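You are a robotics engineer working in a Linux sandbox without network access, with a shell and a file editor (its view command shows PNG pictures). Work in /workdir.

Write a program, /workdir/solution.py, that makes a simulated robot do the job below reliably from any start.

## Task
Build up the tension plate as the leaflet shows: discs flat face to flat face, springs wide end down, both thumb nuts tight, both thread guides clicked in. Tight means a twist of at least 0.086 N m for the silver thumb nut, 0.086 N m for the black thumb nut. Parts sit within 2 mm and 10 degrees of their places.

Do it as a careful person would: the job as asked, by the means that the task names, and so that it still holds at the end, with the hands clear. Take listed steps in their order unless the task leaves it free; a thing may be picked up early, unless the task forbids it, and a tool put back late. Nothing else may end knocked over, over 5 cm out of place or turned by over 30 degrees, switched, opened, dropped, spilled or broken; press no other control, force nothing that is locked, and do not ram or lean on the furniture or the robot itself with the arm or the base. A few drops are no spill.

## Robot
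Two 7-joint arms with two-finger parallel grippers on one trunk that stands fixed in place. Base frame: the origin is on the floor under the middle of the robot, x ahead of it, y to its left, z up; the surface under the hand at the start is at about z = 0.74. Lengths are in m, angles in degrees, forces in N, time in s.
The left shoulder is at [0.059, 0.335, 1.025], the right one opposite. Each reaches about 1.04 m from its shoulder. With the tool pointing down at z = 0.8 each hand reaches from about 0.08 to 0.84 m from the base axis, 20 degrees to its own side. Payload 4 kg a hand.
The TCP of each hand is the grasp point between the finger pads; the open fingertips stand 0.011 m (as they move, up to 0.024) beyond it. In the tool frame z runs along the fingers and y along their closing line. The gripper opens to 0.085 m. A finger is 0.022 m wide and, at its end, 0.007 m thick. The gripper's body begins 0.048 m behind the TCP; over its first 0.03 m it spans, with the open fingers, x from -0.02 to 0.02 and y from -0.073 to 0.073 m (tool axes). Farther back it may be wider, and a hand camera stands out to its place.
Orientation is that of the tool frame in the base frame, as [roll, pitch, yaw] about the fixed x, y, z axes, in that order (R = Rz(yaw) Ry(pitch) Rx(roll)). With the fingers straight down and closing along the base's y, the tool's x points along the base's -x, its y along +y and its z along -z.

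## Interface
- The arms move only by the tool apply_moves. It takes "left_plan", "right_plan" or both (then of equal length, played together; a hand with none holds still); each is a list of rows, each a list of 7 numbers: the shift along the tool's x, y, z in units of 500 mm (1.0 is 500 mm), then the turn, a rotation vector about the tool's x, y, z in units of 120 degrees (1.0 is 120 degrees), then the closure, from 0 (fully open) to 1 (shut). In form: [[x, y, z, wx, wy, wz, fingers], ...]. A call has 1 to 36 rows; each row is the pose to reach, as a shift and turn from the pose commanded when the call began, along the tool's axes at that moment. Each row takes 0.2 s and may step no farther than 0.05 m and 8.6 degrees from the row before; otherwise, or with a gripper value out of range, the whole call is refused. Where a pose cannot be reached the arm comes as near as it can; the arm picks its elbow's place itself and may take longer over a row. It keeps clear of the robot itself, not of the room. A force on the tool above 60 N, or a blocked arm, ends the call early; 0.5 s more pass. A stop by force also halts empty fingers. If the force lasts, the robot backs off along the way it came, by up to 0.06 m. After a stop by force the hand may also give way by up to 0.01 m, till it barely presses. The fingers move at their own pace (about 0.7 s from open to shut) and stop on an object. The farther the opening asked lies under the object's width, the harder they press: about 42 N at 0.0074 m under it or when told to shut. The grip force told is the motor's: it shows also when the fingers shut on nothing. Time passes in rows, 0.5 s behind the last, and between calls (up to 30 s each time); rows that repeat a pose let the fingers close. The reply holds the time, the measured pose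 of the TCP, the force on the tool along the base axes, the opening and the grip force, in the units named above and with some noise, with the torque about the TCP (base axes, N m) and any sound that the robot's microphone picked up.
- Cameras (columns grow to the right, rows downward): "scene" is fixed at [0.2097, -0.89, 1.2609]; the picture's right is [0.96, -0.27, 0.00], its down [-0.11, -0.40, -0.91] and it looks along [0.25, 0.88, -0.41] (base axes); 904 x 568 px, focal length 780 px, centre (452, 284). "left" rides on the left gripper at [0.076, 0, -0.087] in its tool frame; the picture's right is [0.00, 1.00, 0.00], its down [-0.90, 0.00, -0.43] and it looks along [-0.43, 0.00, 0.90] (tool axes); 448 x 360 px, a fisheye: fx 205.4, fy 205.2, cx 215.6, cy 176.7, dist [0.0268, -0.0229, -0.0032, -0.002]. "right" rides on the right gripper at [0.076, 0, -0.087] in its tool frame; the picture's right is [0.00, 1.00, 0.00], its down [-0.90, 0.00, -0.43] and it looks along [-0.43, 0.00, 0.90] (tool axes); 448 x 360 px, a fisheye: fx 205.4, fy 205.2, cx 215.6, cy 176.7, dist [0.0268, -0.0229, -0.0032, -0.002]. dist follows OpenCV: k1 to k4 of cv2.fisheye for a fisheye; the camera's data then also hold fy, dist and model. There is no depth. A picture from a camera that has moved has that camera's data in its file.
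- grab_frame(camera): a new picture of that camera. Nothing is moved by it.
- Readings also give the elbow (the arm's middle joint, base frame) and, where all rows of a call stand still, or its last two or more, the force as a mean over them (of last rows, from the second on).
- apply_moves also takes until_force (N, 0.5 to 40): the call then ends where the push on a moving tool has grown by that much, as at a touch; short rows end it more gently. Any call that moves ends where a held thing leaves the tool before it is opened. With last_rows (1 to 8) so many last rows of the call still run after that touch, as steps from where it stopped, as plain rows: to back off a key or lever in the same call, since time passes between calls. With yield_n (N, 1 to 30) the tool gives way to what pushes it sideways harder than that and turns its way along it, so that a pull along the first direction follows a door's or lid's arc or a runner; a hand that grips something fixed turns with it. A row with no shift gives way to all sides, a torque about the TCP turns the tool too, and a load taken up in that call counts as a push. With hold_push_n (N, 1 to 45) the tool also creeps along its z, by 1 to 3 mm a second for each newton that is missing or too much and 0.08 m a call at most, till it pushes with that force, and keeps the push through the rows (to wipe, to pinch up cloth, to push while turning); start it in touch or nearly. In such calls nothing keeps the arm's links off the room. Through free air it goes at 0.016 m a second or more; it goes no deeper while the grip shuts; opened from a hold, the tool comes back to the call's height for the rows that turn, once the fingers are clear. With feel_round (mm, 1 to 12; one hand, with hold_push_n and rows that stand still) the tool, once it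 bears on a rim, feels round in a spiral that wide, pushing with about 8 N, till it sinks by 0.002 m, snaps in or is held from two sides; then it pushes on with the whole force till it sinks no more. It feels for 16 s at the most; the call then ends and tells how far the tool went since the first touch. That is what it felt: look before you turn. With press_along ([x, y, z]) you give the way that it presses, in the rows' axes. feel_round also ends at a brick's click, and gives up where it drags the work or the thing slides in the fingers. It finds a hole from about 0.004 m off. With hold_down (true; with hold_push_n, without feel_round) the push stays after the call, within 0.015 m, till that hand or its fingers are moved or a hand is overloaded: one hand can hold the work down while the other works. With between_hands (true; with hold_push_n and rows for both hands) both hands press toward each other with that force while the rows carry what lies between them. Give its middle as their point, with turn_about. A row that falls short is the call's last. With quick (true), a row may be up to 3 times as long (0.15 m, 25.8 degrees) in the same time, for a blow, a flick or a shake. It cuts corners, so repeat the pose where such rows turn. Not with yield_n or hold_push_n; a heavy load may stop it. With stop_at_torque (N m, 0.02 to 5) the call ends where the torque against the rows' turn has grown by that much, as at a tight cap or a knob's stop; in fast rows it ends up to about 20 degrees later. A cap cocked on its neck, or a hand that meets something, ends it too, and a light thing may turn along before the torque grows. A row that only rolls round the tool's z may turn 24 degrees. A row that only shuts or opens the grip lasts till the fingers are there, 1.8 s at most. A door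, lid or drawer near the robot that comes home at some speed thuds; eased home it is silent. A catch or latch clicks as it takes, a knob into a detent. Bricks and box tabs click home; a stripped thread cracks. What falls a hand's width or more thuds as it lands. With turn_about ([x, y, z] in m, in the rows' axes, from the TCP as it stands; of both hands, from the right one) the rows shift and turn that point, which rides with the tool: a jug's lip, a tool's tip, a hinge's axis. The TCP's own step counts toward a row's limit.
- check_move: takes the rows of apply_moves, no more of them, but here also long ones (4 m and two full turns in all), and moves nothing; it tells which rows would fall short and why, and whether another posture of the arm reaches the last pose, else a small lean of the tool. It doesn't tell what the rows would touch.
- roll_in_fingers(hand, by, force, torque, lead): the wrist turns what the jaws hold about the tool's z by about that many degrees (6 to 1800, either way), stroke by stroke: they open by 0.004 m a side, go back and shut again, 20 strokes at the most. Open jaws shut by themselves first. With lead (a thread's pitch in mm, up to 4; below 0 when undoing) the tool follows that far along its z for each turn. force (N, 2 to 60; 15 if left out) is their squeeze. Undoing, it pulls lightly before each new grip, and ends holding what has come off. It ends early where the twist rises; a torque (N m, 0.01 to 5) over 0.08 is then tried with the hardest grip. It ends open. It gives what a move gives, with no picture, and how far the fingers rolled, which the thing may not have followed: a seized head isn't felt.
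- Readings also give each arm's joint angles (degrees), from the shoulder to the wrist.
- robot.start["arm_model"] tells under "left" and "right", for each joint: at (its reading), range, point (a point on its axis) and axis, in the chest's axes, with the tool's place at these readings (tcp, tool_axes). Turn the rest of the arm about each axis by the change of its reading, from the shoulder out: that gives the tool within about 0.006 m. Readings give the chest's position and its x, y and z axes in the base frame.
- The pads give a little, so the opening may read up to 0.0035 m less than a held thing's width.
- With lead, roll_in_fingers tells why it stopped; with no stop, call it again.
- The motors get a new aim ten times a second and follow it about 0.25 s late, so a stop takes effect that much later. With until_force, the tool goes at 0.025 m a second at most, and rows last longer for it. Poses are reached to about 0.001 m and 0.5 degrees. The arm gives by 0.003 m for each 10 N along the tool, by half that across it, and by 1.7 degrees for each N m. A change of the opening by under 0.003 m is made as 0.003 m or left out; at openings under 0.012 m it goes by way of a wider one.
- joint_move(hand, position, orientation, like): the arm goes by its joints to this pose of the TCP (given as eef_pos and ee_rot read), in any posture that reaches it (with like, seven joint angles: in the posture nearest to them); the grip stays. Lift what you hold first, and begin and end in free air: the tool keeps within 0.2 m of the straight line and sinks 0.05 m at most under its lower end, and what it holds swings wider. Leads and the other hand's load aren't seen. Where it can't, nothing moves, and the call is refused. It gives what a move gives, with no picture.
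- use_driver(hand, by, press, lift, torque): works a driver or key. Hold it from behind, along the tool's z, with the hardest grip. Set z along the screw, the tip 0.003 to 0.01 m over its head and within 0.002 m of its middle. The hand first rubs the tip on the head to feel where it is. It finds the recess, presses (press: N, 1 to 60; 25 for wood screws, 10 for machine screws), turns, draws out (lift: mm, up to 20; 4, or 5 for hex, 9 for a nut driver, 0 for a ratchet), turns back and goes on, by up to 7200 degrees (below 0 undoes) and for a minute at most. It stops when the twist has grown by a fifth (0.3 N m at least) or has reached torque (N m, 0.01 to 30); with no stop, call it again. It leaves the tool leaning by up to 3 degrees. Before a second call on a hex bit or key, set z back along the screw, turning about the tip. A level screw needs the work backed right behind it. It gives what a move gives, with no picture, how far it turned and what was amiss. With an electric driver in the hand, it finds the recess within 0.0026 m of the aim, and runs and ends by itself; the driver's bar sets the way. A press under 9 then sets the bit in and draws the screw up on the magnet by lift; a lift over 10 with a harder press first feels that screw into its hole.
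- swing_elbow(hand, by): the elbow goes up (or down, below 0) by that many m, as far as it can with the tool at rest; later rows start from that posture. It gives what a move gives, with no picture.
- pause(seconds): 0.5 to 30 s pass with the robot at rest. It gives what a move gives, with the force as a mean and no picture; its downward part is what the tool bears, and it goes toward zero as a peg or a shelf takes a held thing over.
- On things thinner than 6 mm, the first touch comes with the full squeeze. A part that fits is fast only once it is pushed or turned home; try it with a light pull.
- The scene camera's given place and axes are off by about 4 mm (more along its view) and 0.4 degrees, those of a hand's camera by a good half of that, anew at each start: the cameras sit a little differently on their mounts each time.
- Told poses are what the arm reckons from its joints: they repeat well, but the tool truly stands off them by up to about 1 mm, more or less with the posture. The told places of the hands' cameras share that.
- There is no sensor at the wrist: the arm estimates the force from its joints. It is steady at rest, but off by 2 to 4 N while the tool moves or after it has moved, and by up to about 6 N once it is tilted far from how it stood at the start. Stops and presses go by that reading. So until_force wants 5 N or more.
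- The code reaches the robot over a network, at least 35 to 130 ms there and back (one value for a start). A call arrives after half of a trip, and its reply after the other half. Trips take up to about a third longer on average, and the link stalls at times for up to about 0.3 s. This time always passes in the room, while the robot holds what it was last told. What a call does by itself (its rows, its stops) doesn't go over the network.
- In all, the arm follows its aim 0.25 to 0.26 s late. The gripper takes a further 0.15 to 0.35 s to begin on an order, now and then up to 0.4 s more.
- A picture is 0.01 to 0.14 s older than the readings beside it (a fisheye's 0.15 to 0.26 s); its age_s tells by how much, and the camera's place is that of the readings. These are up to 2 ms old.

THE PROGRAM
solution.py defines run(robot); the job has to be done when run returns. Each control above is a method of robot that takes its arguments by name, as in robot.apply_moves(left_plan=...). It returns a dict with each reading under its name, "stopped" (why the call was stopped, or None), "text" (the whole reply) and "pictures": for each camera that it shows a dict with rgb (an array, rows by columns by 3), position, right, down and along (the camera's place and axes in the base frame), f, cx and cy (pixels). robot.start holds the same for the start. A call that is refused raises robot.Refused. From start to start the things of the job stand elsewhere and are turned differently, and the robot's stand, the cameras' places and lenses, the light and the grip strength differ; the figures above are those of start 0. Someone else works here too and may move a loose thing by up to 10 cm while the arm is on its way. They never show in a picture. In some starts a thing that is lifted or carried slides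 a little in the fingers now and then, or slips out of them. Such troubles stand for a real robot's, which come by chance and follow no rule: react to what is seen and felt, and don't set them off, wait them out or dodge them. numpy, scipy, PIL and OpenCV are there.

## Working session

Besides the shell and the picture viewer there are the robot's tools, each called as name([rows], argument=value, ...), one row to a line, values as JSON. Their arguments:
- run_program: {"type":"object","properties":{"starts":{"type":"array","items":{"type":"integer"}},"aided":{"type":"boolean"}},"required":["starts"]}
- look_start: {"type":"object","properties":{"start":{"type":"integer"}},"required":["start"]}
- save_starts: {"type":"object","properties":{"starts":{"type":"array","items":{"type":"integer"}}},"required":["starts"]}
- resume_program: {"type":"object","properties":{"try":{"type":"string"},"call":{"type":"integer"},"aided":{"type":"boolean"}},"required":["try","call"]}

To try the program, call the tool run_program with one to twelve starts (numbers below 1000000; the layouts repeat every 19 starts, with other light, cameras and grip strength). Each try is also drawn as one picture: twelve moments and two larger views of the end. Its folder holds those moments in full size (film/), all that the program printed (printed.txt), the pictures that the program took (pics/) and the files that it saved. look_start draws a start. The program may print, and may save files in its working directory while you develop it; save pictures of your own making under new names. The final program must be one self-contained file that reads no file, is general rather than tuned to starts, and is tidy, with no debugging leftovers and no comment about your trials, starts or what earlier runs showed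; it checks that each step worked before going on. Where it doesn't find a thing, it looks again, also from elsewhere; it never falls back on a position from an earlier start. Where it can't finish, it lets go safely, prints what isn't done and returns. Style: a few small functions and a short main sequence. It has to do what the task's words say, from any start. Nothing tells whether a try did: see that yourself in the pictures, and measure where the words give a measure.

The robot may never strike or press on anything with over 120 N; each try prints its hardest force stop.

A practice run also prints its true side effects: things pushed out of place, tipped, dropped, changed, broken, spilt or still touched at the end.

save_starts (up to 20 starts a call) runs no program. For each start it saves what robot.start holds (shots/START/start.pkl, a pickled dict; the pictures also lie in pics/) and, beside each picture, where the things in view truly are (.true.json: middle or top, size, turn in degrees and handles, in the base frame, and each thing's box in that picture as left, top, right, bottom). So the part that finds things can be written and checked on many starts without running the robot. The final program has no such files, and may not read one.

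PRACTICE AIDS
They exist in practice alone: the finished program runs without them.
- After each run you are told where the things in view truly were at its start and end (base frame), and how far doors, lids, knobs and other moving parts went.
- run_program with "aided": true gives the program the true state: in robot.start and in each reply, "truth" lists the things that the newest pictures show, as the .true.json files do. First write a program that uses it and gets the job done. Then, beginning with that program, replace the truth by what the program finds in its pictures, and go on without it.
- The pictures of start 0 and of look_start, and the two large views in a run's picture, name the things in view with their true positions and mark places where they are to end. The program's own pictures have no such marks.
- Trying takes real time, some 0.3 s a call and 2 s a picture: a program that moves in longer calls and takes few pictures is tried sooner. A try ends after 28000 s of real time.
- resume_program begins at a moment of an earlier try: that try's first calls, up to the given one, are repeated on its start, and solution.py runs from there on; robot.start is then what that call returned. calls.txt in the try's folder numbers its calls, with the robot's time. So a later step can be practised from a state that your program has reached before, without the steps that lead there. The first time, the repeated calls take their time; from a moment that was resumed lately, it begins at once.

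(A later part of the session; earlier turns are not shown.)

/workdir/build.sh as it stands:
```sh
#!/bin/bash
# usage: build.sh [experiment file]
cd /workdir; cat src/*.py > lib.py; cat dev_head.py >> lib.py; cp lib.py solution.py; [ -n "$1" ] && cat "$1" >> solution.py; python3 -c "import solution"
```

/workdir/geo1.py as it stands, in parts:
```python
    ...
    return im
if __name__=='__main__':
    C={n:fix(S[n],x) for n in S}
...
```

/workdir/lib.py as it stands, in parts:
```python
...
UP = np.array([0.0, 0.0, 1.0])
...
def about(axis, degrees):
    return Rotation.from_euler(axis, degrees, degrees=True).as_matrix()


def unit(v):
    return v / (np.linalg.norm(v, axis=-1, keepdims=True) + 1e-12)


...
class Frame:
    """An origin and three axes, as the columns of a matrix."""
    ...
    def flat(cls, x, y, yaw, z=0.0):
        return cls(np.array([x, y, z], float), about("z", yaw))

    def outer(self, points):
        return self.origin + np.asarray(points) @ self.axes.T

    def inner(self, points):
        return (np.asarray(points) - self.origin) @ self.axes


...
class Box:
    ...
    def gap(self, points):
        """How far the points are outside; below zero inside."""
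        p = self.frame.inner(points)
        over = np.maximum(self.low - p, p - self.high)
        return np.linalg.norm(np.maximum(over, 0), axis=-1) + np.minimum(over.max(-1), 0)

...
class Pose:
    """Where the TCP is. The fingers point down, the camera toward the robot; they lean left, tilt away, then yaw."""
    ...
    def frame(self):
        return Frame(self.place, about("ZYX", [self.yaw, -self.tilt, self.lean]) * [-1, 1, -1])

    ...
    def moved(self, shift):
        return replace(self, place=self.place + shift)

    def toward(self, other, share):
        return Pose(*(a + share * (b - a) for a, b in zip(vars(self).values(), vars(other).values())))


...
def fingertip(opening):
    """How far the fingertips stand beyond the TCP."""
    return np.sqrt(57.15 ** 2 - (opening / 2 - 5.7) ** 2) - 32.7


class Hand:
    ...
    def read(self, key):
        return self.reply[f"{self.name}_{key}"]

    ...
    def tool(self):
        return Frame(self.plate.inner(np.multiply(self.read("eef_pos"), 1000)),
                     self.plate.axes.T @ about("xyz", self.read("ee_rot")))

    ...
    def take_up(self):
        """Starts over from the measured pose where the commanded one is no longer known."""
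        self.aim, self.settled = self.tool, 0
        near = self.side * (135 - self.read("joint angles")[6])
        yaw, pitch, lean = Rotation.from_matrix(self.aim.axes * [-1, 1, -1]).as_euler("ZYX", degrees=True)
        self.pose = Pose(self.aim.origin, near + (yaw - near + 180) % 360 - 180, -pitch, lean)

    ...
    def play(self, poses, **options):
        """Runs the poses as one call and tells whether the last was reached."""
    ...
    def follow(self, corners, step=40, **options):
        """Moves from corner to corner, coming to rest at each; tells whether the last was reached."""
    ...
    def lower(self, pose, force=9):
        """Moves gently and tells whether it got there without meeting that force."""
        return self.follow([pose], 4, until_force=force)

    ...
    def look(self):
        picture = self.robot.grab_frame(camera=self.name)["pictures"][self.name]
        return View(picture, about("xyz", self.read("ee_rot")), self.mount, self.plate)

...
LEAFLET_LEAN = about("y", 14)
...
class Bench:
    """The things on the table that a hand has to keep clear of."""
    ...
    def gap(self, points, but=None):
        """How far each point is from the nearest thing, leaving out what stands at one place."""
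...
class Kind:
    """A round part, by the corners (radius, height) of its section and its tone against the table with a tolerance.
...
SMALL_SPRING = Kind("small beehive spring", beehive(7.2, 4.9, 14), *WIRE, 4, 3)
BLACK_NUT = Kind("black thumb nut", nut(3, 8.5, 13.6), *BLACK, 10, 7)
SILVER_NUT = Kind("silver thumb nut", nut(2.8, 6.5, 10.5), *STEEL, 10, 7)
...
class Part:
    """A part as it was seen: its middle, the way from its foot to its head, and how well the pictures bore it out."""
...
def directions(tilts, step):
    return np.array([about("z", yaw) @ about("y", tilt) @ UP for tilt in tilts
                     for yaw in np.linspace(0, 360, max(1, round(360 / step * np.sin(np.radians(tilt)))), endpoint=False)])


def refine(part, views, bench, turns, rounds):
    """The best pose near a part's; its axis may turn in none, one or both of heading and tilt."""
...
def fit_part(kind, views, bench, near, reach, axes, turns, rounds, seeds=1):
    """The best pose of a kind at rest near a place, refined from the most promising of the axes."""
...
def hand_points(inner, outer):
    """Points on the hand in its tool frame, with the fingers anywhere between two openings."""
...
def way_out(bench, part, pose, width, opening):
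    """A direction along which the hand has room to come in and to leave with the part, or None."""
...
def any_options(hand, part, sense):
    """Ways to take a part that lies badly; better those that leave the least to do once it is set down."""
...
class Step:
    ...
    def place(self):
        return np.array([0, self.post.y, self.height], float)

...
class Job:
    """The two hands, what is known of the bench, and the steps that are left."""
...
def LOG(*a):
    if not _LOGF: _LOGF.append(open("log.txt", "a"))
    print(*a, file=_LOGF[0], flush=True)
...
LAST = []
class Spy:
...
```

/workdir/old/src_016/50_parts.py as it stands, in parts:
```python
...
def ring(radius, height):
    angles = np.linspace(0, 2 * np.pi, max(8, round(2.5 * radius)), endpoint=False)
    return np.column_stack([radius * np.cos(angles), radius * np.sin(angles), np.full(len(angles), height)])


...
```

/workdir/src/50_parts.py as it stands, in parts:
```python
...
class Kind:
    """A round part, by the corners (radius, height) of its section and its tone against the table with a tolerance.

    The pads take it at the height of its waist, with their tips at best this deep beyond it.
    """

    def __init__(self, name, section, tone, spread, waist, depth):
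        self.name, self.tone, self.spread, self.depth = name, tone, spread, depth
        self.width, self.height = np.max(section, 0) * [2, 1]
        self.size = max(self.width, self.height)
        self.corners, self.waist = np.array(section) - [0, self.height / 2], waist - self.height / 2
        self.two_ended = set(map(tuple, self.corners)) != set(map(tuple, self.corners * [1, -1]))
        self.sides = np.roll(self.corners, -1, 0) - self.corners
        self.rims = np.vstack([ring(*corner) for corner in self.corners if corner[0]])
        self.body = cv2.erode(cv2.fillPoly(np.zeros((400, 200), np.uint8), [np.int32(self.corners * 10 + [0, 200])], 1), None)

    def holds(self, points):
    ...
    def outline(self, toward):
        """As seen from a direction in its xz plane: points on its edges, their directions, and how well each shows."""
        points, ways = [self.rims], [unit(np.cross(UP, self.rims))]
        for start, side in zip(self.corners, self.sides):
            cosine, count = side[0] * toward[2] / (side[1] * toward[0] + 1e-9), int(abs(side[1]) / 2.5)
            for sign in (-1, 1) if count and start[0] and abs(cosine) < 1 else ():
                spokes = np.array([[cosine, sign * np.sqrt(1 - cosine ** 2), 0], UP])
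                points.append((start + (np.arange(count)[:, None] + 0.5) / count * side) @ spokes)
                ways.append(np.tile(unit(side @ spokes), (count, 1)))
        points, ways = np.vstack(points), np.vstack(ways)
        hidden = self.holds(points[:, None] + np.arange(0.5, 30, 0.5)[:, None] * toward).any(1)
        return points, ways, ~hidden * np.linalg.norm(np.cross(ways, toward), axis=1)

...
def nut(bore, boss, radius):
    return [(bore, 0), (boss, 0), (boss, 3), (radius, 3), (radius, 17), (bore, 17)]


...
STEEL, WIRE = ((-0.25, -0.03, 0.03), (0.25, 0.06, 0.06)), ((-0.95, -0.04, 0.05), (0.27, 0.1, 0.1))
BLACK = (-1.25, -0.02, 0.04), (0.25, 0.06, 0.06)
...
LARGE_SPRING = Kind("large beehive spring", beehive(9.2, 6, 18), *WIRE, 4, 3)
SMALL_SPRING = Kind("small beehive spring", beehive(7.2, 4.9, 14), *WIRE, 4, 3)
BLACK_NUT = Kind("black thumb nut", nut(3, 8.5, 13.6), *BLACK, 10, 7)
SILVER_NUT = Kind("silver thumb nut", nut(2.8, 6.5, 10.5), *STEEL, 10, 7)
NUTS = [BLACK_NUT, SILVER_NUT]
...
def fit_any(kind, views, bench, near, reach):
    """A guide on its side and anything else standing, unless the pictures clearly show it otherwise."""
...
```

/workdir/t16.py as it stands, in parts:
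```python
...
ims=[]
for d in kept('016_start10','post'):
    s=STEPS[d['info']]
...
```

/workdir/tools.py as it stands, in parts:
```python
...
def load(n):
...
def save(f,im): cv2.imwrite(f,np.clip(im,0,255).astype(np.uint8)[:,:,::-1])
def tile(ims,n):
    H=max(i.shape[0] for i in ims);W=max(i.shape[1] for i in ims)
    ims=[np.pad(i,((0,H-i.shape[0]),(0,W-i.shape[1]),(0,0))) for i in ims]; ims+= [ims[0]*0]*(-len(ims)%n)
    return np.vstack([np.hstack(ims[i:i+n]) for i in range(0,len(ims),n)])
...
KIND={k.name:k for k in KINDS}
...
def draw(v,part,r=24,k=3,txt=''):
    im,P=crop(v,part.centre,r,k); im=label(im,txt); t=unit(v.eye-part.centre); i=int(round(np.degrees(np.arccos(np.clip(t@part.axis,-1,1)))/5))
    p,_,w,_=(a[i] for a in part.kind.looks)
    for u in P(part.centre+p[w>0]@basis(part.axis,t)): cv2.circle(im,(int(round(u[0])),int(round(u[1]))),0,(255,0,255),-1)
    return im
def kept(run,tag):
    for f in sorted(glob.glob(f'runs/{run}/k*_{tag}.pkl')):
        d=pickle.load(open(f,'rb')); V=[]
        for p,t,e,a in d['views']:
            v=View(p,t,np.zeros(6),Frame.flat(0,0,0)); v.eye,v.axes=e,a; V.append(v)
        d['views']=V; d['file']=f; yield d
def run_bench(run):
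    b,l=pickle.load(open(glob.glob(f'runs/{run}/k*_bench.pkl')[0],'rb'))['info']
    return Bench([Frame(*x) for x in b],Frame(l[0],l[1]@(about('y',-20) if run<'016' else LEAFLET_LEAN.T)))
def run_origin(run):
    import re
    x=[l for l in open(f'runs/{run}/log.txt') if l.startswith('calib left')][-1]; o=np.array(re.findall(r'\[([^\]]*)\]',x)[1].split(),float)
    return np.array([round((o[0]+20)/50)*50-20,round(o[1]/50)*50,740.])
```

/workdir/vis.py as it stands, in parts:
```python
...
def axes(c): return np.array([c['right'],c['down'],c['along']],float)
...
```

```bash
cd /workdir && cat > t30.py <<'E'
from tools import *
run=sys.argv[1]; name=sys.argv[2]; lo=float(sys.argv[3]); o=run_origin(run); ims=[]
for d in kept(run,'close'):
    n,g,c,a,s=d['info']
    if n!=name: continue
    T=[t for t in d['truth'] if t['name']==name]
    if not T: continue
    t=min(T,key=lambda t:np.linalg.norm(np.array(t['centre'])*1000-o-c)); tc=np.array(t['centre'])*1000-o
    if np.linalg.norm(tc-c)>lo: continue
    print(d['file'][-14:],c,a,round(s,2),tc,{k:v for k,v in t.items() if k not in('name','centre','box')})
    ims+=[draw(v,Part(KIND[name],c,a),34,3,d['file'][-14:-10]) for v in d['views']]
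save('/tmp/a.png',tile(ims[:int(sys.argv[4])],8))
E
python3 t30.py 017_start36 "silver thumb nut" 10 32
```

```text
k045_close.pkl [-60.71  77.71  11.45] [ 0.05 -0.96  0.27] 0.31 [-58.  72.  10.] {'size': [0.021, 0.021, 0.017], 'yaw': 88.0, 'tilt': 90, 'foot_top_z': [0.736, 0.764]}
k049_close.pkl [-105.38    0.51   11.44] [-0.97  0.05  0.23] 0.28 [-102.    0.   10.] {'size': [0.021, 0.021, 0.017], 'yaw': -96.0, 'tilt': 90, 'foot_top_z': [0.736, 0.764]}
k054_close.pkl [-100.33    3.62   11.6 ] [0.03 0.87 0.49] 0.32 [-102.    0.   10.] {'size': [0.021, 0.021, 0.017], 'yaw': -96.0, 'tilt': 90, 'foot_top_z': [0.736, 0.764]}
k058_close.pkl [-98.69   3.78  10.63] [-0.03 -1.    0.06] 0.31 [-100.   -3.   10.] {'size': [0.021, 0.021, 0.017], 'yaw': 91.0, 'tilt': 90, 'foot_top_z': [0.736, 0.764]}
k062_close.pkl [-99.68   2.01  11.13] [-0.05 -1.   -0.08] 0.37 [-101.    0.   10.] {'size': [0.021, 0.021, 0.017], 'yaw': -90.0, 'tilt': 90, 'foot_top_z': [0.736, 0.764]}
k065_close.pkl [-98.6    6.17  11.2 ] [-0.11 -0.98  0.19] 0.33 [-100.    0.   10.] {'size': [0.021, 0.021, 0.017], 'yaw': -90.0, 'tilt': 90, 'foot_top_z': [0.736, 0.764]}
k069_close.pkl [-99.2   -0.39  11.27] [ 0.99 -0.02 -0.12] 0.28 [-99.  -1.  10.] {'size': [0.021, 0.021, 0.017], 'yaw': -88.0, 'tilt': 90, 'foot_top_z': [0.736, 0.764]}
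k073_close.pkl [-87.96  52.3    8.5 ] [0. 0. 1.] 0.57 [-88.  52.   8.] {'size': [0.021, 0.021, 0.017], 'yaw': -97.0, 'tilt': 0, 'foot_top_z': [0.74, 0.757]}
```

View /tmp/a.png

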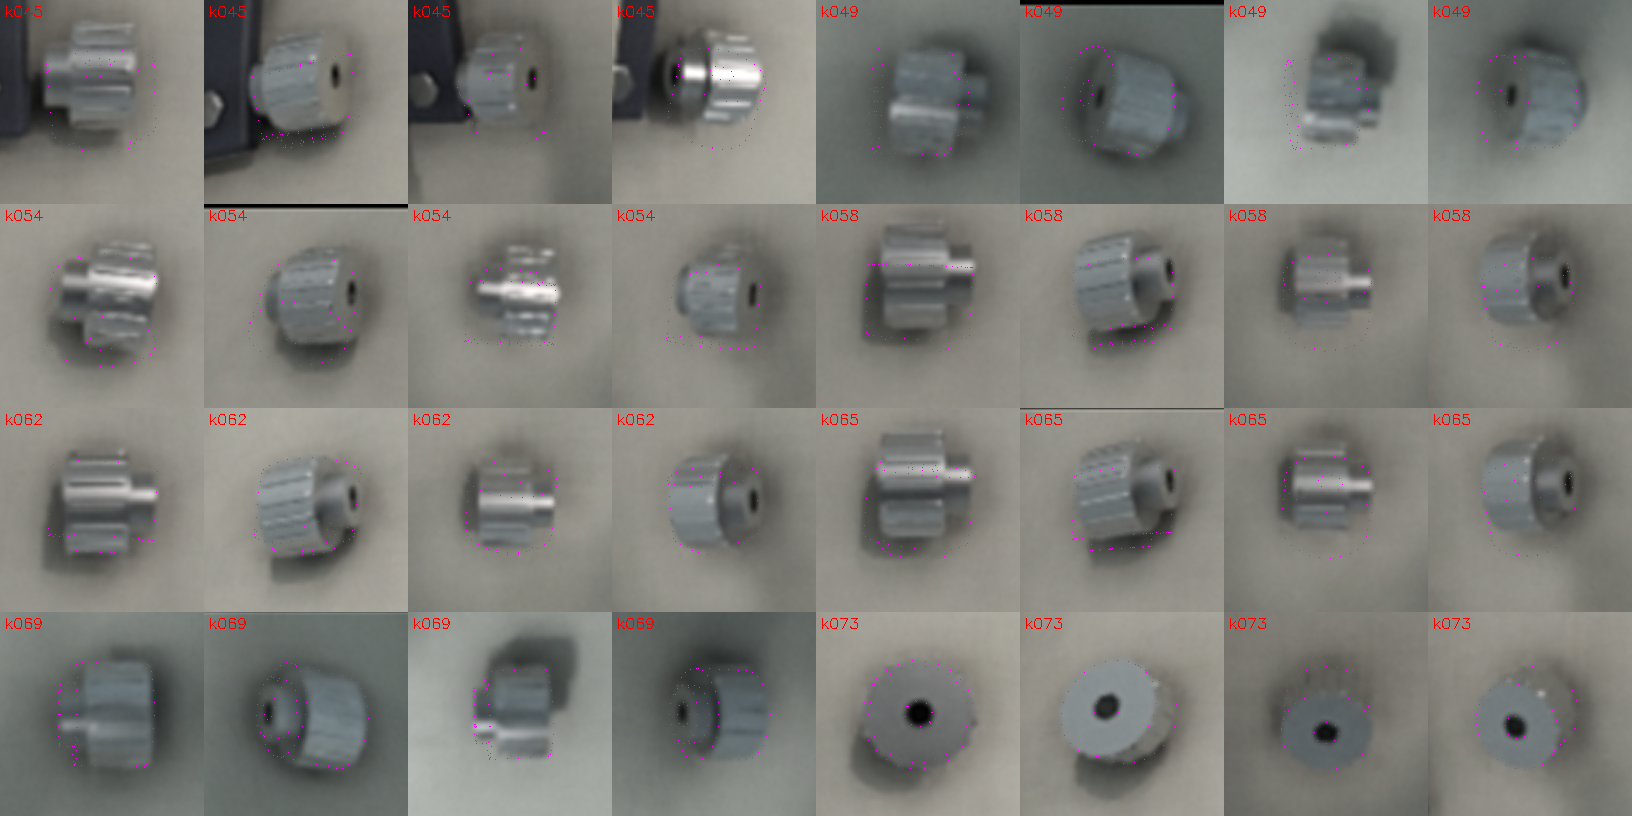

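```bash
cd /workdir && cat > t31.py <<'E'
from tools import *
lib.LOG=lambda *a:None
def cases(name,runs,tilted):
    out=[]
    for run in runs:
        o=run_origin(run); B=run_bench(run)
        for d in kept(run,'close'):
            n,g,c,a,s=d['info']
            T=[t for t in d['truth'] if t['name']==name]
            if n!=name or not T: continue
            t=T[0]; tc=np.array(t['centre'])*1000-o
            if np.linalg.norm(tc-c)>10 or (abs(t['tilt'])>10)!=tilted: continue
            out.append((run,d['views'],B,tc,t))
    return out
def mk(name,bore,boss,neck,r,h):
    k=KIND[name]; return Kind(name,[(bore,0),(boss,0),(boss,neck),(r,neck),(r,h),(bore,h)],k.tone,k.spread,10,7)
def truth_axis(t): return about('z',t['yaw'])@about('x',t['tilt'])@UP
if __name__=='__main__':
  for name,runs,p0 in (("silver thumb nut",['017_start36','017_start21'],[2.2,5,6,10.3,17]),("black thumb nut",['017_start37','016_start5','016_start10'],[2.6,7,6,13.6,17])):
    C=cases(name,runs,True)[:8]
    for c in C: print(c[0],c[3],c[4]['yaw'],c[4]['tilt'])
    k=mk(name,*p0); parts=[fit_part(k,V,B,tc,4,directions(range(0,181,15),15),2,4,6) for _,V,B,tc,t in C]
    for p,c in zip(parts,C): print(p.centre,p.axis,round(p.score,2),truth_axis(c[4]))
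    def sc(p):
        k=mk(name,*p); return np.mean([refine(replace(q,kind=k),c[1],c[2],2,3).score for q,c in zip(parts,C)])
    p=np.array(p0,float); best=sc(p)
    for step in (0.8,0.4,0.4,0.2):
        for i in range(5):
            for s in (-1,1):
                q=p.copy(); q[i]+=s*step; v=sc(q)
                if v>best: best,p=v,q; break
        print(p,best,flush=True)
    k=mk(name,*p)
    save(f'/tmp/{name[0]}.png',tile([draw(v,refine(replace(q,kind=k),c[1],c[2],2,3),34,3) for q,c in zip(parts[:4],C) for v in c[1]],8))
E
time python3 t31.py
```

```text
017_start36 [-58.  72.  10.] 88.0 90
017_start36 [-102.    0.   10.] -96.0 90
017_start36 [-102.    0.   10.] -96.0 90
017_start36 [-100.   -3.   10.] 91.0 90
017_start36 [-101.    0.   10.] -90.0 90
017_start36 [-100.    0.   10.] -90.0 90
017_start36 [-99.  -1.  10.] -88.0 90
017_start21 [68. 61. 10.] 161.0 52
[-59.04  72.97  10.51] [-0.98  0.    0.18] 0.35 [ 1.   -0.03  0.  ]
[-104.44    2.59    9.96] [-0.03 -0.83  0.55] 0.26 [-0.99  0.1   0.  ]
[-102.39    2.4    12.43] [-0.06 -0.94 -0.33] 0.34 [-0.99  0.1   0.  ]
[-100.19   -2.08   10.46] [1.   0.04 0.08] 0.41 [1.   0.02 0.  ]
[-99.72   2.15  10.54] [-0.   -1.   -0.04] 0.39 [-1. -0.  0.]
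[-98.67   3.17  10.27] [-0.   -1.    0.07] 0.35 [-1. -0.  0.]
[-98.49  -0.52  10.46] [1.   0.02 0.08] 0.41 [-1.   -0.03  0.  ]
[68.29 61.17  9.59] [-0.47  0.63  0.62] 0.77 [0.26 0.75 0.62]
[ 2.2  5.   5.2 10.3 17. ] 0.4350340307281777
[ 2.6  5.4  4.8 10.3 17. ] 0.4402851750051669
[ 2.6  5.4  4.8 10.3 17. ] 0.4402851750051669
[ 2.8  5.4  4.8 10.5 17. ] 0.44269202479334063
017_start37 [53. 40. 12.] -100.0 52
016_start5 [ -20. -238.   12.] -95.0 47
016_start10 [  13. -169.   11.] -38.0 17
[52.9  40.1  12.21] [0.79 0.05 0.62] 0.55 [-0.78  0.14  0.62]
[ -20.48 -237.61   11.58] [ 0.68 -0.25  0.69] 0.53 [-0.73  0.06  0.68]
[  13.29 -169.1    10.11] [0.28 0.02 0.96] 0.55 [-0.18 -0.23  0.96]
[ 3.4  7.8  5.2 13.6 17. ] 0.5862455777390578
[ 3.   7.4  5.2 13.6 17. ] 0.5879804206958468
[ 3.   7.4  5.2 13.6 17. ] 0.5879804206958468
[ 3.2  7.2  5.4 13.6 17.2] 0.5917666985266329
real	0m34.745s
user	0m33.510s
sys	0m0.739s
```

```bash
cd /workdir && python3 - <<'E'
import re
s=open('src/50_parts.py').read()
s=s.replace('''    The pads take it at the height of its waist, with their tips at best this deep beyond it.
    """

    def __init__(self, name, section, tone, spread, waist, depth):
        self.name, self.tone, self.spread, self.depth = name, tone, spread, depth
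''','''    The pads take it at the height of its waist, with their tips at best this deep beyond it. A knurled one shows ribs there.
    """

    def __init__(self, name, section, tone, spread, waist, depth, knurled=False):
        self.name, self.tone, self.spread, self.depth, self.knurled = name, tone, spread, depth, knurled
''')
s=s.replace('''        points, ways = [self.rims], [unit(np.cross(UP, self.rims))]
''','''        points, ways = [self.rims], [unit(np.cross(UP, self.rims))]
        for height in (-2, 3) if self.knurled else ():
            points.append(ring(self.width / 2, self.waist + height))
            ways.append(np.tile(UP, (len(points[-1]), 1)))
''')
s=s.replace('''(boss, 3), (radius, 3)''','''(boss, 5.3), (radius, 5.3)''')
s=s.replace('nut(3, 8.5, 13.6), *BLACK, 10, 7)','nut(3.1, 7.2, 13.6), *BLACK, 10, 7, True)').replace('nut(2.8, 6.5, 10.5), *STEEL, 10, 7)','nut(2.6, 5.3, 10.4), *STEEL, 10, 7, True)')
open('src/50_parts.py','w').write(s)
E
./build.sh; cat > t32.py <<'E'
from t31 import *
for name,runs in (("silver thumb nut",['017_start36','017_start21','017_start19','017_start23','017_start27','017_start37','016_start9']),("black thumb nut",['017_start37','016_start5','016_start10','017_start19','017_start23','017_start27'])):
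  for tilted in (True,False):
    for run,V,B,tc,t in cases(name,runs,tilted)[:9]:
        out=[]
        for kn in (False,True):
            k=KIND[name]; k.knurled=kn; k.__dict__.pop('looks',None)
            p=fit_any(k,V,B,tc+[2,-2,0],9); out.append(f'{p.centre-tc} {p.axis} {p.score:.2f} e{p.edge:.2f}')
        print(run[4:],t['yaw'],t['tilt'],' | '.join(out),p.tone,flush=True)
E
time python3 t32.py
```

```text
start36 88.0 90 [-0.61  0.88  0.34] [-1.    0.04  0.04] 0.37 e0.41 | [-0.81  1.    0.34] [-1.    0.02  0.06] 0.43 e0.47 [-0.3  -0.04  0.04]
start36 -96.0 90 [0.98 0.49 0.82] [-0.99  0.09 -0.05] 0.38 e0.48 | [1.11 0.71 0.83] [-0.99  0.12 -0.06] 0.38 e0.48 [-0.25 -0.09  0.08]
start36 -96.0 90 [2.17 7.39 0.84] [-0.13 -0.95  0.27] 0.29 e0.33 | [1.23 1.59 0.83] [-0.99  0.12 -0.06] 0.31 e0.36 [-0.23 -0.04  0.05]
start36 91.0 90 [-0.11  0.73  0.58] [1.   0.04 0.07] 0.42 e0.47 | [-0.11  0.61  0.58] [1.   0.04 0.07] 0.43 e0.48 [-0.24 -0.04  0.05]
start36 -90.0 90 [3.38 1.85 0.45] [-0.02  0.87  0.49] 0.30 e0.34 | [0.09 0.9  0.54] [1.   0.   0.06] 0.46 e0.50 [-0.25 -0.04  0.05]
start36 -90.0 90 [0.09 1.   0.6 ] [1.   0.   0.07] 0.35 e0.39 | [0.09 1.   0.6 ] [1.   0.   0.07] 0.40 e0.45 [-0.24 -0.04  0.05]
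start36 -88.0 90 [0.54 0.3  0.49] [1.   0.03 0.04] 0.44 e0.55 | [0.52 0.32 0.49] [1.   0.03 0.04] 0.40 e0.51 [-0.28 -0.09  0.08]
start21 161.0 52 [0.11 0.32 0.09] [-0.47  0.63  0.62] 0.82 e0.86 | [0.13 0.3  0.16] [-0.48  0.64  0.6 ] 0.69 e0.73 [-0.3  -0.04  0.03]
start21 161.0 52 [0.33 0.3  0.16] [-0.47  0.64  0.6 ] 0.78 e0.82 | [0.09 0.3  0.04] [-0.44  0.64  0.63] 0.67 e0.72 [-0.31 -0.04  0.03]
start36 -97.0 0 [0.09 0.25 0.5 ] [0. 0. 1.] 0.62 e0.64 | [0.09 0.18 0.5 ] [0. 0. 1.] 0.57 e0.58 [-0.35 -0.05  0.06]
start21 150.0 0 [1.2  0.45 0.5 ] [0. 0. 1.] 0.80 e0.80 | [1.2  0.45 0.5 ] [0. 0. 1.] 0.71 e0.71 [-0.25 -0.04  0.05]
start19 -129.0 0 [ 0.86 -0.09  0.5 ] [0. 0. 1.] 0.60 e0.61 | [ 0.91 -0.09  0.5 ] [0. 0. 1.] 0.54 e0.56 [-0.42 -0.05  0.05]
start23 -152.0 0 [-0.61 -0.28  0.5 ] [0. 0. 1.] 0.57 e0.58 | [-0.61 -0.35  0.5 ] [0. 0. 1.] 0.51 e0.53 [-0.41 -0.05  0.06]
start27 -147.0 0 [-0.52 -0.5   0.5 ] [0. 0. 1.] 0.56 e0.58 | [-0.47 -0.5   0.5 ] [0. 0. 1.] 0.49 e0.51 [-0.41 -0.05  0.06]
start37 65.0 0 [-0.05 -0.33  0.5 ] [0. 0. 1.] 0.58 e0.60 | [-0.05 -0.33  0.5 ] [0. 0. 1.] 0.53 e0.55 [-0.32 -0.06  0.06]
start9 39.0 0 [0.03 0.4  0.5 ] [0. 0. 1.] 0.93 e0.94 | [0.03 0.4  0.5 ] [0. 0. 1.] 0.86 e0.87 [-0.29 -0.06  0.05]
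start37 -100.0 52 [-0.2   0.08  0.73] [0.8  0.05 0.6 ] 0.57 e0.61 | [-0.24  0.03  0.74] [0.79 0.06 0.6 ] 0.48 e0.52 [-1.42 -0.02  0.04]
start5 -95.0 47 [-0.37  0.83  0.17] [ 0.69 -0.27  0.67] 0.52 e0.57 | [-0.47  0.68  0.1 ] [ 0.68 -0.27  0.68] 0.42 e0.46 [-1.42 -0.03  0.04]
start10 -38.0 17 [ 0.4  -0.07 -0.7 ] [0.31 0.03 0.95] 0.51 e0.64 | [ 0.4  -0.19 -0.7 ] [0.31 0.03 0.95] 0.43 e0.56 [-1.44 -0.06  0.04]
start37 157.0 0 [0.5  0.54 0.5 ] [0. 0. 1.] 0.73 e0.74 | [0.5  0.54 0.5 ] [0. 0. 1.] 0.68 e0.69 [-1.24 -0.03  0.07]
start5 -158.0 0 [0.4  1.22 0.5 ] [0. 0. 1.] 0.68 e0.69 | [0.4  1.22 0.5 ] [0. 0. 1.] 0.63 e0.64 [-1.27 -0.04  0.06]
start10 -123.0 0 [-0.54 -0.27  0.5 ] [0. 0. 1.] 0.76 e0.77 | [-0.52 -0.27  0.5 ] [0. 0. 1.] 0.70 e0.71 [-1.28 -0.03  0.06]
start19 149.0 0 [ 1.85 -0.07  0.5 ] [0. 0. 1.] 0.64 e0.72 | [ 1.9  -0.14  0.5 ] [0. 0. 1.] 0.57 e0.66 [-1.51 -0.09  0.08]
start23 145.0 0 [-1.8  -0.12  0.5 ] [0. 0. 1.] 0.86 e0.86 | [-1.8  -0.14  0.5 ] [0. 0. 1.] 0.79 e0.80 [-1.16 -0.02  0.05]
start27 179.0 0 [ 0.5  -0.07  0.5 ] [0. 0. 1.] 0.82 e0.83 | [ 0.55 -0.12  0.5 ] [0. 0. 1.] 0.75 e0.77 [-1.12 -0.03  0.05]
real	0m52.593s
user	0m50.872s
sys	0m3.317s
```

```bash
cd /workdir && python3 - <<'E'
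s=open('src/50_parts.py').read()
s=s.replace("ways.append(np.tile(UP, (len(points[-1]), 1)))","ways.append(np.tile(UP * toward[0] ** 3, (len(points[-1]), 1)))")
s=s.replace("*BLACK, 10, 7, True)","*BLACK, 10, 7)")
open('src/50_parts.py','w').write(s)
E
./build.sh; sed -i 's/for kn in (False,True)/for kn in (name[0]=="s",)/' t32.py; python3 t32.py | head -16; cat t13.py
cat > t33.py <<'E'
from tools import *
lib.LOG=lambda *a:None
class Fake:
    def __init__(s,side): s.side=side; s.name='lr'[side<0]; s.pose=Pose(np.array([-100,300.*side,200]),20*side)
    def reaches(s,c): return True
for run,part in (('017_start21',Part(SILVER_NUT,np.array([68.1,61.3,10.1]),unit(np.array([-.47,.63,.62])))),('017_start34',Part(LARGE_SPRING,np.array([35.5,-62.5,17]),UP))):
    B=run_bench(run); print(B.leaflet.frame.origin)
    for side in (1,-1):
        h=Fake(side); opts=any_options(h,part,1); t=time.time()
        res=[]
        for cost,angles,offset,depth in opts:
            kind=part.kind; axes=Pose(None,*angles).frame.axes
            width,waist=(kind.height,0) if abs(axes[:,1]@part.axis)>.7 else (kind.width,kind.waist)
            middle=part.centre+waist*part.axis; pose=Pose(middle-axes@[offset,0,fingertip(width)-depth],*angles)
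            opening=2*(np.abs((part.rims-middle)@axes[:,1]).max()+2.5)
            P=pose.frame.outer(hand_points(round(width),round(opening+2.5))); g=B.gap(P,part.centre)
            res.append((g.min(),angles,offset,depth,P[g.argmin()],way_out(B,part,pose,width,opening+2.5) if g.min()>.7 else None))
        res.sort(key=lambda r:-r[0]); print(run,side,len(opts),time.time()-t)
        for r in res[:4]: print('  ',round(r[0],1),np.array(r[1]),*r[2:])
E
python3 t33.py
```

```text
start36 88.0 90 [-0.81  1.    0.34] [-1.    0.02  0.06] 0.42 e0.47 [-0.3  -0.04  0.04]
start36 -96.0 90 [1.1  0.69 0.82] [-0.99  0.09 -0.05] 0.38 e0.48 [-0.26 -0.09  0.08]
start36 -96.0 90 [1.23 1.43 0.83] [-0.99  0.12 -0.06] 0.31 e0.36 [-0.23 -0.04  0.05]
start36 91.0 90 [-0.11  0.61  0.58] [1.   0.04 0.07] 0.43 e0.48 [-0.24 -0.04  0.05]
start36 -90.0 90 [0.09 0.9  0.54] [1.   0.   0.06] 0.45 e0.50 [-0.25 -0.04  0.05]
start36 -90.0 90 [0.09 1.   0.6 ] [1.   0.   0.07] 0.40 e0.45 [-0.24 -0.04  0.05]
start36 -88.0 90 [0.52 0.32 0.49] [1.   0.03 0.04] 0.41 e0.51 [-0.28 -0.09  0.08]
start21 161.0 52 [0.13 0.18 0.16] [-0.48  0.64  0.6 ] 0.75 e0.79 [-0.3  -0.04  0.03]
start21 161.0 52 [0.23 0.28 0.14] [-0.47  0.64  0.61] 0.73 e0.77 [-0.31 -0.04  0.03]
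start36 -97.0 0 [0.09 0.25 0.5 ] [0. 0. 1.] 0.62 e0.63 [-0.35 -0.05  0.06]
start21 150.0 0 [1.2  0.45 0.5 ] [0. 0. 1.] 0.78 e0.79 [-0.25 -0.04  0.05]
start19 -129.0 0 [ 0.86 -0.09  0.5 ] [0. 0. 1.] 0.60 e0.61 [-0.42 -0.05  0.05]
start23 -152.0 0 [-0.61 -0.28  0.5 ] [0. 0. 1.] 0.56 e0.58 [-0.41 -0.05  0.06]
start27 -147.0 0 [-0.52 -0.5   0.5 ] [0. 0. 1.] 0.55 e0.57 [-0.41 -0.05  0.06]
start37 65.0 0 [-0.05 -0.33  0.5 ] [0. 0. 1.] 0.57 e0.60 [-0.32 -0.06  0.06]
start9 39.0 0 [0.03 0.4  0.5 ] [0. 0. 1.] 0.92 e0.94 [-0.29 -0.06  0.05]
from tools import *
class Fake:
    def __init__(s,side): s.side=side; s.pose=Pose(np.array([-100,0,150.]),90*side)
    def reaches(s,c): return -12<c[-1].yaw*s.side<290
for n in map(int,sys.argv[1:]):
    d=scene(n); B=d['bench']; P=[Part(KIND[k],c,a,s) for k,c,a,s,*_ in pickle.load(open(f'cache/parts{n}.pkl','rb'))]; B.parts=P
    for p in P:
        h=Fake(1 if p.centre[1]>0 else -1); t=time.time(); sense=-1 if p.axis[2]<-.9 else 1
        L=len(list(lookouts(h,B,p.centre)))
        g=next(grips(h,B,p,fitting_options(h,p,Step(p.kind,0,Post('',h.side,0,0),sense))),None); tag='direct'
        if not g: g=next(grips(h,B,p,any_options(h,p,sense)),None); tag='ANY'
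        if tag=='ANY' or L<10 or g.opening<g.width+13:
            print(n,p.kind.name,p.centre,p.axis,'looks',L,tag,g and (g.pose.place,int(g.pose.yaw),int(g.pose.tilt),g.pose.lean,round(g.width),round(g.opening),g.way),f'{time.time()-t:.1f}s',flush=True)
[ 81.62 -53.     0.  ]
017_start21 1 6045 7.9572014808654785
   -0.9 [170 -30  12] 0 2.4499999999999997 [83.27 81.77  9.82] None
   -0.9 [190 -40  24] -7 2.4499999999999997 [84.08 85.51 13.08] None
   -0.9 [ 10  40 -24] 7 2.4499999999999997 [84.08 85.51 13.08] None
   -1.4 [ 10  10 -24] 4 2.4499999999999997 [60.08 81.28 -1.42] None
017_start21 -1 9330 11.769927501678467
   -0.5 [-10  20 -12] -4 2.4499999999999997 [60.67 85.76 -0.5 ] None
   -0.9 [-190  -30   12] 0 2.4499999999999997 [83.27 81.77  9.82] None
   -0.9 [-10  30 -12] 0 2.4499999999999997 [83.27 81.77  9.82] None
   -0.9 [-170  -40   24] -7 2.4499999999999997 [84.08 85.51 13.08] None
[77.5 57.5  0. ]
017_start34 1 17400 22.372329473495483
   0.4 [0 0 0] 4 1.0499999999999998 [ 39.5  -75.17  10.94] None
   0.4 [0 0 0] 7 1.0499999999999998 [ 37.5  -71.5   10.94] None
   -0.1 [ 0 10  0] 7 1.0499999999999998 [ 32.73 -71.5   10.43] None
   -0.2 [10  0  0] 7 1.0499999999999998 [ 27.83 -42.02  29.74] None
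017_start34 -1 17400 21.836310863494873
   0.4 [0 0 0] 4 1.0499999999999998 [ 39.5  -75.17  10.94] None
   0.4 [0 0 0] 7 1.0499999999999998 [ 37.5  -71.5   10.94] None
   -0.1 [ 0 10  0] 7 1.0499999999999998 [ 32.73 -71.5   10.43] None
   -0.2 [-10   0   0] 7 1.0499999999999998 [ 27.83 -82.98  29.74] NoneTraceback (most recent call last):
  File "/workdir/t32.py", line 9, in <module>
    print(run[4:],t['yaw'],t['tilt'],' | '.join(out),p.tone,flush=True)
    ~~~~~^^^^^^^^^^^^^^^^^^^^^^^^^^^^^^^^^^^^^^^^^^^^^^^^^^^^^^^^^^^^^^
BrokenPipeError: [Errno 32] Broken pipe
Exception ignored on flushing sys.stdout:
BrokenPipeError: [Errno 32] Broken pipe
```

```bash
cd /workdir && sed -n '672,684p' runs/017_start21/calls.txt | cut -c1-150; grep calib runs/017_start21/log.txt; grep -E '^#(64[2-9]|65[0-2]) ' runs/017_start21/log.txt | cut -c1-330; grep -h -E 'left the tool|slid' runs/*/log.txt | cut -c1-400 | head
```

```text
672 1406.1 s check_move
673 1408.5 s apply_moves
674 1411.3 s apply_moves
675 1413.1 s apply_moves
676 1415.2 s apply_moves
677 1415.3 s check_move
678 1420.4 s apply_moves
679 1422.4 s apply_moves
680 1422.4 s grab_frame
681 1423.8 s apply_moves
682 1445.4 s roll_in_fingers
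683 1446.5 s apply_moves
684 1448.9 s apply_moves
calib right 16 [-1.32  2.94  1.63  0.11 -0.15 -0.16] [480.74   0.08 741.87] 0.10421409116776606 0.1484545163289421
calib right 16 [-1.02  3.15  3.49  0.16 -0.23 -0.18] [480.91   0.09 739.94] 0.12354393483953864 0.28627919062588225
calib left 16 [-1.9   0.95  0.79  0.06 -0.29  0.07] [480.9    0.26 739.45] 0.1519268337464936 0.11642668079639777
calib left 16 [-1.96  0.99  0.61  0.07 -0.27  0.06] [480.87   0.26 739.62] 0.15918406880190134 0.11761926358141384
#642 check_move {} every row is in reach
#643 t=1180.2 apply r n=18  [0.4809, -0.0331, 0.8796] [-180.0, 0.1, 90.4] F [0.3, 1.0, 1.2] w 0.0265 26.1 j [17, 41, -30, 86, 22, 60, 37] 
#644 t=1182.2 apply r n=7  [0.481, -0.0332, 0.8535] [179.9, 0.0, 89.9] F [0.8, 1.7, 1.5] w 0.0265 25.7 j [18, 43, -29, 88, 24, 56, 36] 
#645 look right
#646 t=1184.2 apply r n=7 {'until_force': 8} [0.4802, -0.0328, 0.8477] [179.9, 0.1, 90.0] F [-2.5, 0.5, 6.0] w 0.0265 26.2 j [18, 43, -29, 88, 24, 55, 36] 
#647 t=1250.6 roll_ r n=0 {'by': 1800, 'lead': 1.0, 'torque': 0.2, 'force': 25} [0.4795, -0.0329, 0.8458] [-179.7, -0.1, -169.9] F [0.9, 0.9, 1.9] w 0.0396 0.1 j [62, 46, 47, 90, -37, 61, -175] fingers rolled: 980.0 | strokes: 6
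#648 t=1252.2 apply r n=5  [0.4805, -0.0334, 0.846] [-179.7, -0.1, -169.9] F [0.5, 1.3, 1.1] w 0.0396 0.2 j [63, 47, 49, 90, -38, 62, -174] 
#649 t=1312.8 roll_ r n=0 {'by': 1800, 'lead': 1.0, 'torque': 0.2, 'force': 25} [0.4798, -0.0333, 0.8449] [179.3, -0.5, -170.4] F [1.0, 1.5, 0.0] w 0.0388 0.0 j [61, 46, 46, 90, -37, 61, -175] fingers rolled: 720.0 | strokes: 5
#650 t=1314.3 apply r n=5  [0.481, -0.0332, 0.8445] [179.3, -0.5, -170.4] F [0.0, 1.8, 0.0] w 0.0388 0.1 j [62, 46, 47, 90, -38, 61, -174] 
#651 t=1364.4 roll_ r n=0 {'by': 1800, 'lead': 1.0, 'torque': 0.2, 'force': 25} [0.4801, -0.0334, 0.8444] [-179.6, 1.1, -7.3] F [1.0, 1.5, 0.6] w 0.0388 0.1 j [36, 40, 3, 88, -4, 52, -39] fingers rolled: 372.0 | strokes: 5 | stopped: the twist at the wrist rose to the torque asked for
#652 t=1365.6 apply r n=3  [0.4801, -0.0334, 0.8444] [-179.6, 1.1, -7.3] F [0.7, 1.5, 0.8] w 0.0388 0.0 j [36, 40, 3, 88, -4, 52, -39] 
#34 t=46.4 apply r n=3  [0.4209, -0.1669, 0.7848] [179.9, 0.2, 120.0] F [-1.1, -1.0, 0.9] w 0.0213 0.3 j [12, 37, -17, 115, 20, 31, 77] stopped in row 3 (right hand): the held thing left the tool; the commanded pose is now the measured one
#613 t=1035.0 apply l n=21  [0.5107, 0.0422, 0.8381] [-179.9, 0.0, -45.1] F [-0.9, 0.6, 0.9] w 0.0272 0.0 j [46, 43, 22, 85, -18, 55, 27] stopped in row 3 (left hand): the held thing left the tool; the commanded pose is now the measured one
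TROUBLE the left hand did not get there (stopped in row 3 (left hand): the held thing left the tool; the commanded pose is now the measured one)
#367 t=625.8 apply l n=21  [0.5051, 0.0927, 0.859] [-180.0, 2.1, -44.4] F [0.0, 0.1, 1.2] w 0.0256 0.0 j [46, 40, 29, 89, -21, 58, 34] stops so far: 1, the hardest at 60 N | stopped in row 4 (left hand): the held thing left the tool; the commanded pose is now the measured one
#431 t=744.3 apply l n=21  [0.5155, 0.0812, 0.8378] [-179.8, -1.4, -45.0] F [0.8, 1.1, 3.8] w 0.0267 0.1 j [49, 43, 34, 91, -29, 54, 40] stops so far: 1, the hardest at 60 N | stopped in row 4 (left hand): the held thing left the tool; the commanded pose is now the measured one
TROUBLE the left hand did not get there (stopped in row 4 (left hand): the held thing left the tool; the commanded pose is now the measured one)
#516 t=1013.6 apply l n=16  [0.435, -0.0707, 0.8797] [179.8, 0.1, -90.2] F [0.2, 0.6, 0.5] w 0.0 24.4 j [63, 43, 30, 79, -23, 64, 60] heard: thud | stopped in row 9 (left hand): the held thing left the tool; the commanded pose is now the measured one
TROUBLE the left hand did not get there (stopped in row 9 (left hand): the held thing left the tool; the commanded pose is now the measured one)
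```

```bash
cd /workdir
cat > res_head.py <<'E'
import re as _re, glob as _glob
def restore(robot, run):
    job = Job(robot); L = open(f'/workdir/runs/{run}/log.txt').read().split('\n')
    for h in job.hands:
        x = [l for l in L if l.startswith('calib ' + h.name)][-1]; a = _re.findall(r'\[([^\]]*)\]', x)
        o = np.array(a[1].split(), float); h.mount = np.array(a[0].split(), float)
        h.plate = Frame.flat(o[0], o[1], float(x.split(']')[-1].split()[0]), o[2]); h.take_up()
    b, l = _pk.load(open(_glob.glob(f'/workdir/runs/{run}/k*_bench.pkl')[0], 'rb'))['info']
    job.bench = Bench([Frame(*x) for x in b], Frame(l[0], l[1] @ LEAFLET_LEAN.T))
    return job
def truth_of(name, hand):
    return [(hand.plate.inner(np.array(t['centre']) * 1000), t['yaw'], t.get('tilt')) for t in LAST if t['name'] == name]
E
cat res_head.py > exp20.py; cat >> exp20.py <<'E'
def run(robot):
    robot = Spy(robot); job = restore(robot, '017_start21'); h = job.hands[1]; h.opening = 0
    h.held = Part(SILVER_NUT, np.array([0, 0, 18.75]), -UP)
    def show(tag): h.look(); LOG(tag, h.tool.origin, truth_of(SILVER_NUT.name, h), h.read('force'))
    show('start'); top = h.pose
    for dx, dy in ((1.4, 0.4), (0, 0), (0, 2), (-2, 0), (0, -3), (3, 0)):
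        p = Pose(np.array([dx, 33 + dy, top.place[2]]), 120)
        h.follow([p]); h.follow([p]); show(f'hover {dx} {dy}')
        h.lower(p.moved(UP * -10), 8); show('down')
        h.play([h.pose] * 3, hold_push_n=6, feel_round=3); show('felt')
        q = h.pose
        h.play([replace(q, yaw=q.yaw - 20 * k) for k in range(1, 7)], hold_push_n=5); show('turned')
        q = h.pose
        free = h.lower(q.moved(UP * 6), 6); show(f'pulled free={free}')
        if not free:
            h.follow([q]); h.play([replace(q, yaw=q.yaw + 20 * k) for k in range(1, 9)]); show('unscrewed')
            free = h.lower(h.pose.moved(UP * 6), 6); show(f'pulled free={free}')
        h.follow([replace(h.pose, place=np.r_[h.pose.place[:2], top.place[2]])])
E
./build.sh exp20.py
```

```text
(no output)
```

resume_program(try="017_start21", call=679, aided=true)

```text
start 21: the program ran to its end; ended at 1602 s after 103 calls; force stops 0; side effects: tn pre nut is still touched; picture: runs/018_start21/film.png
truly, at the start (base frame, m): white felt washer middle [0.372, 0.318, 0.762], turned 80.0 degrees; small tension disc middle [0.362, 0.263, 0.759], turned 80.0 degrees; small tension disc middle [0.352, 0.208, 0.762], turned 80.0 degrees; small spring seat middle [0.343, 0.153, 0.762], turned 80.0 degrees; small beehive spring middle [0.502, 0.313, 0.747], turned -139.0 degrees; blue spacer barrel middle [0.382, -0.069, 0.745], turned -148.0 degrees; red felt washer middle [0.436, -0.174, 0.762], turned 93.0 degrees; large tension disc middle [0.44, -0.23, 0.759], turned 93.0 degrees; large tension disc middle [0.443, -0.286, 0.762], turned 93.0 degrees; large spring seat middle [0.446, -0.342, 0.762], turned 93.0 degrees; large beehive spring middle [0.375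, -0.222, 0.749], turned 8.0 degrees; silver thumb nut middle [0.429, 0.443, 0.748], turned 150.0 degrees; thread guide middle [0.351, -0.02, 0.747], turned -155.0 degrees; black thumb nut middle [0.29, -0.162, 0.748], turned -104.0 degrees; thread guide middle [0.374, -0.149, 0.747], turned -4.0 degrees; leaflet middle [0.622, -0.055, 0.887], turned -90.0 degrees
truly, at the end (base frame, m): small tension disc middle [0.479, 0.033, 0.778], turned 88.0 degrees; small tension disc middle [0.48, 0.033, 0.783], turned 86.0 degrees; small spring seat middle [0.481, 0.033, 0.784], turned 76.0 degrees; small beehive spring middle [0.479, 0.033, 0.794], turned -139.0 degrees; blue spacer barrel middle [0.481, -0.033, 0.779], turned -159.0 degrees; large tension disc middle [0.48, -0.032, 0.788], turned 89.0 degrees; large tension disc middle [0.48, -0.033, 0.793], turned 91.0 degrees; large spring seat middle [0.48, -0.033, 0.795], turned 96.0 degrees; large beehive spring middle [0.48, -0.033, 0.806], turned 12.0 degrees; silver thumb nut middle [0.48, 0.034, 0.823], turned -133.0 degrees; thread guide middle [0.48, 0.082, 0.779], turned 110.0 degrees; black thumb nut middle [0.48, -0.033, 0.823], turned -30.0 degrees; thread guide middle [0.48, -0.082, 0.779], turned -88.0 degrees; leaflet middle [0.622, -0.055, 0.887], turned -90.0 degrees; peg board middle [0.387, 0.23, 0.752], turned -100.0 degrees; peg board middle [0.471, -0.256, 0.752], turned -87.0 degrees
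```

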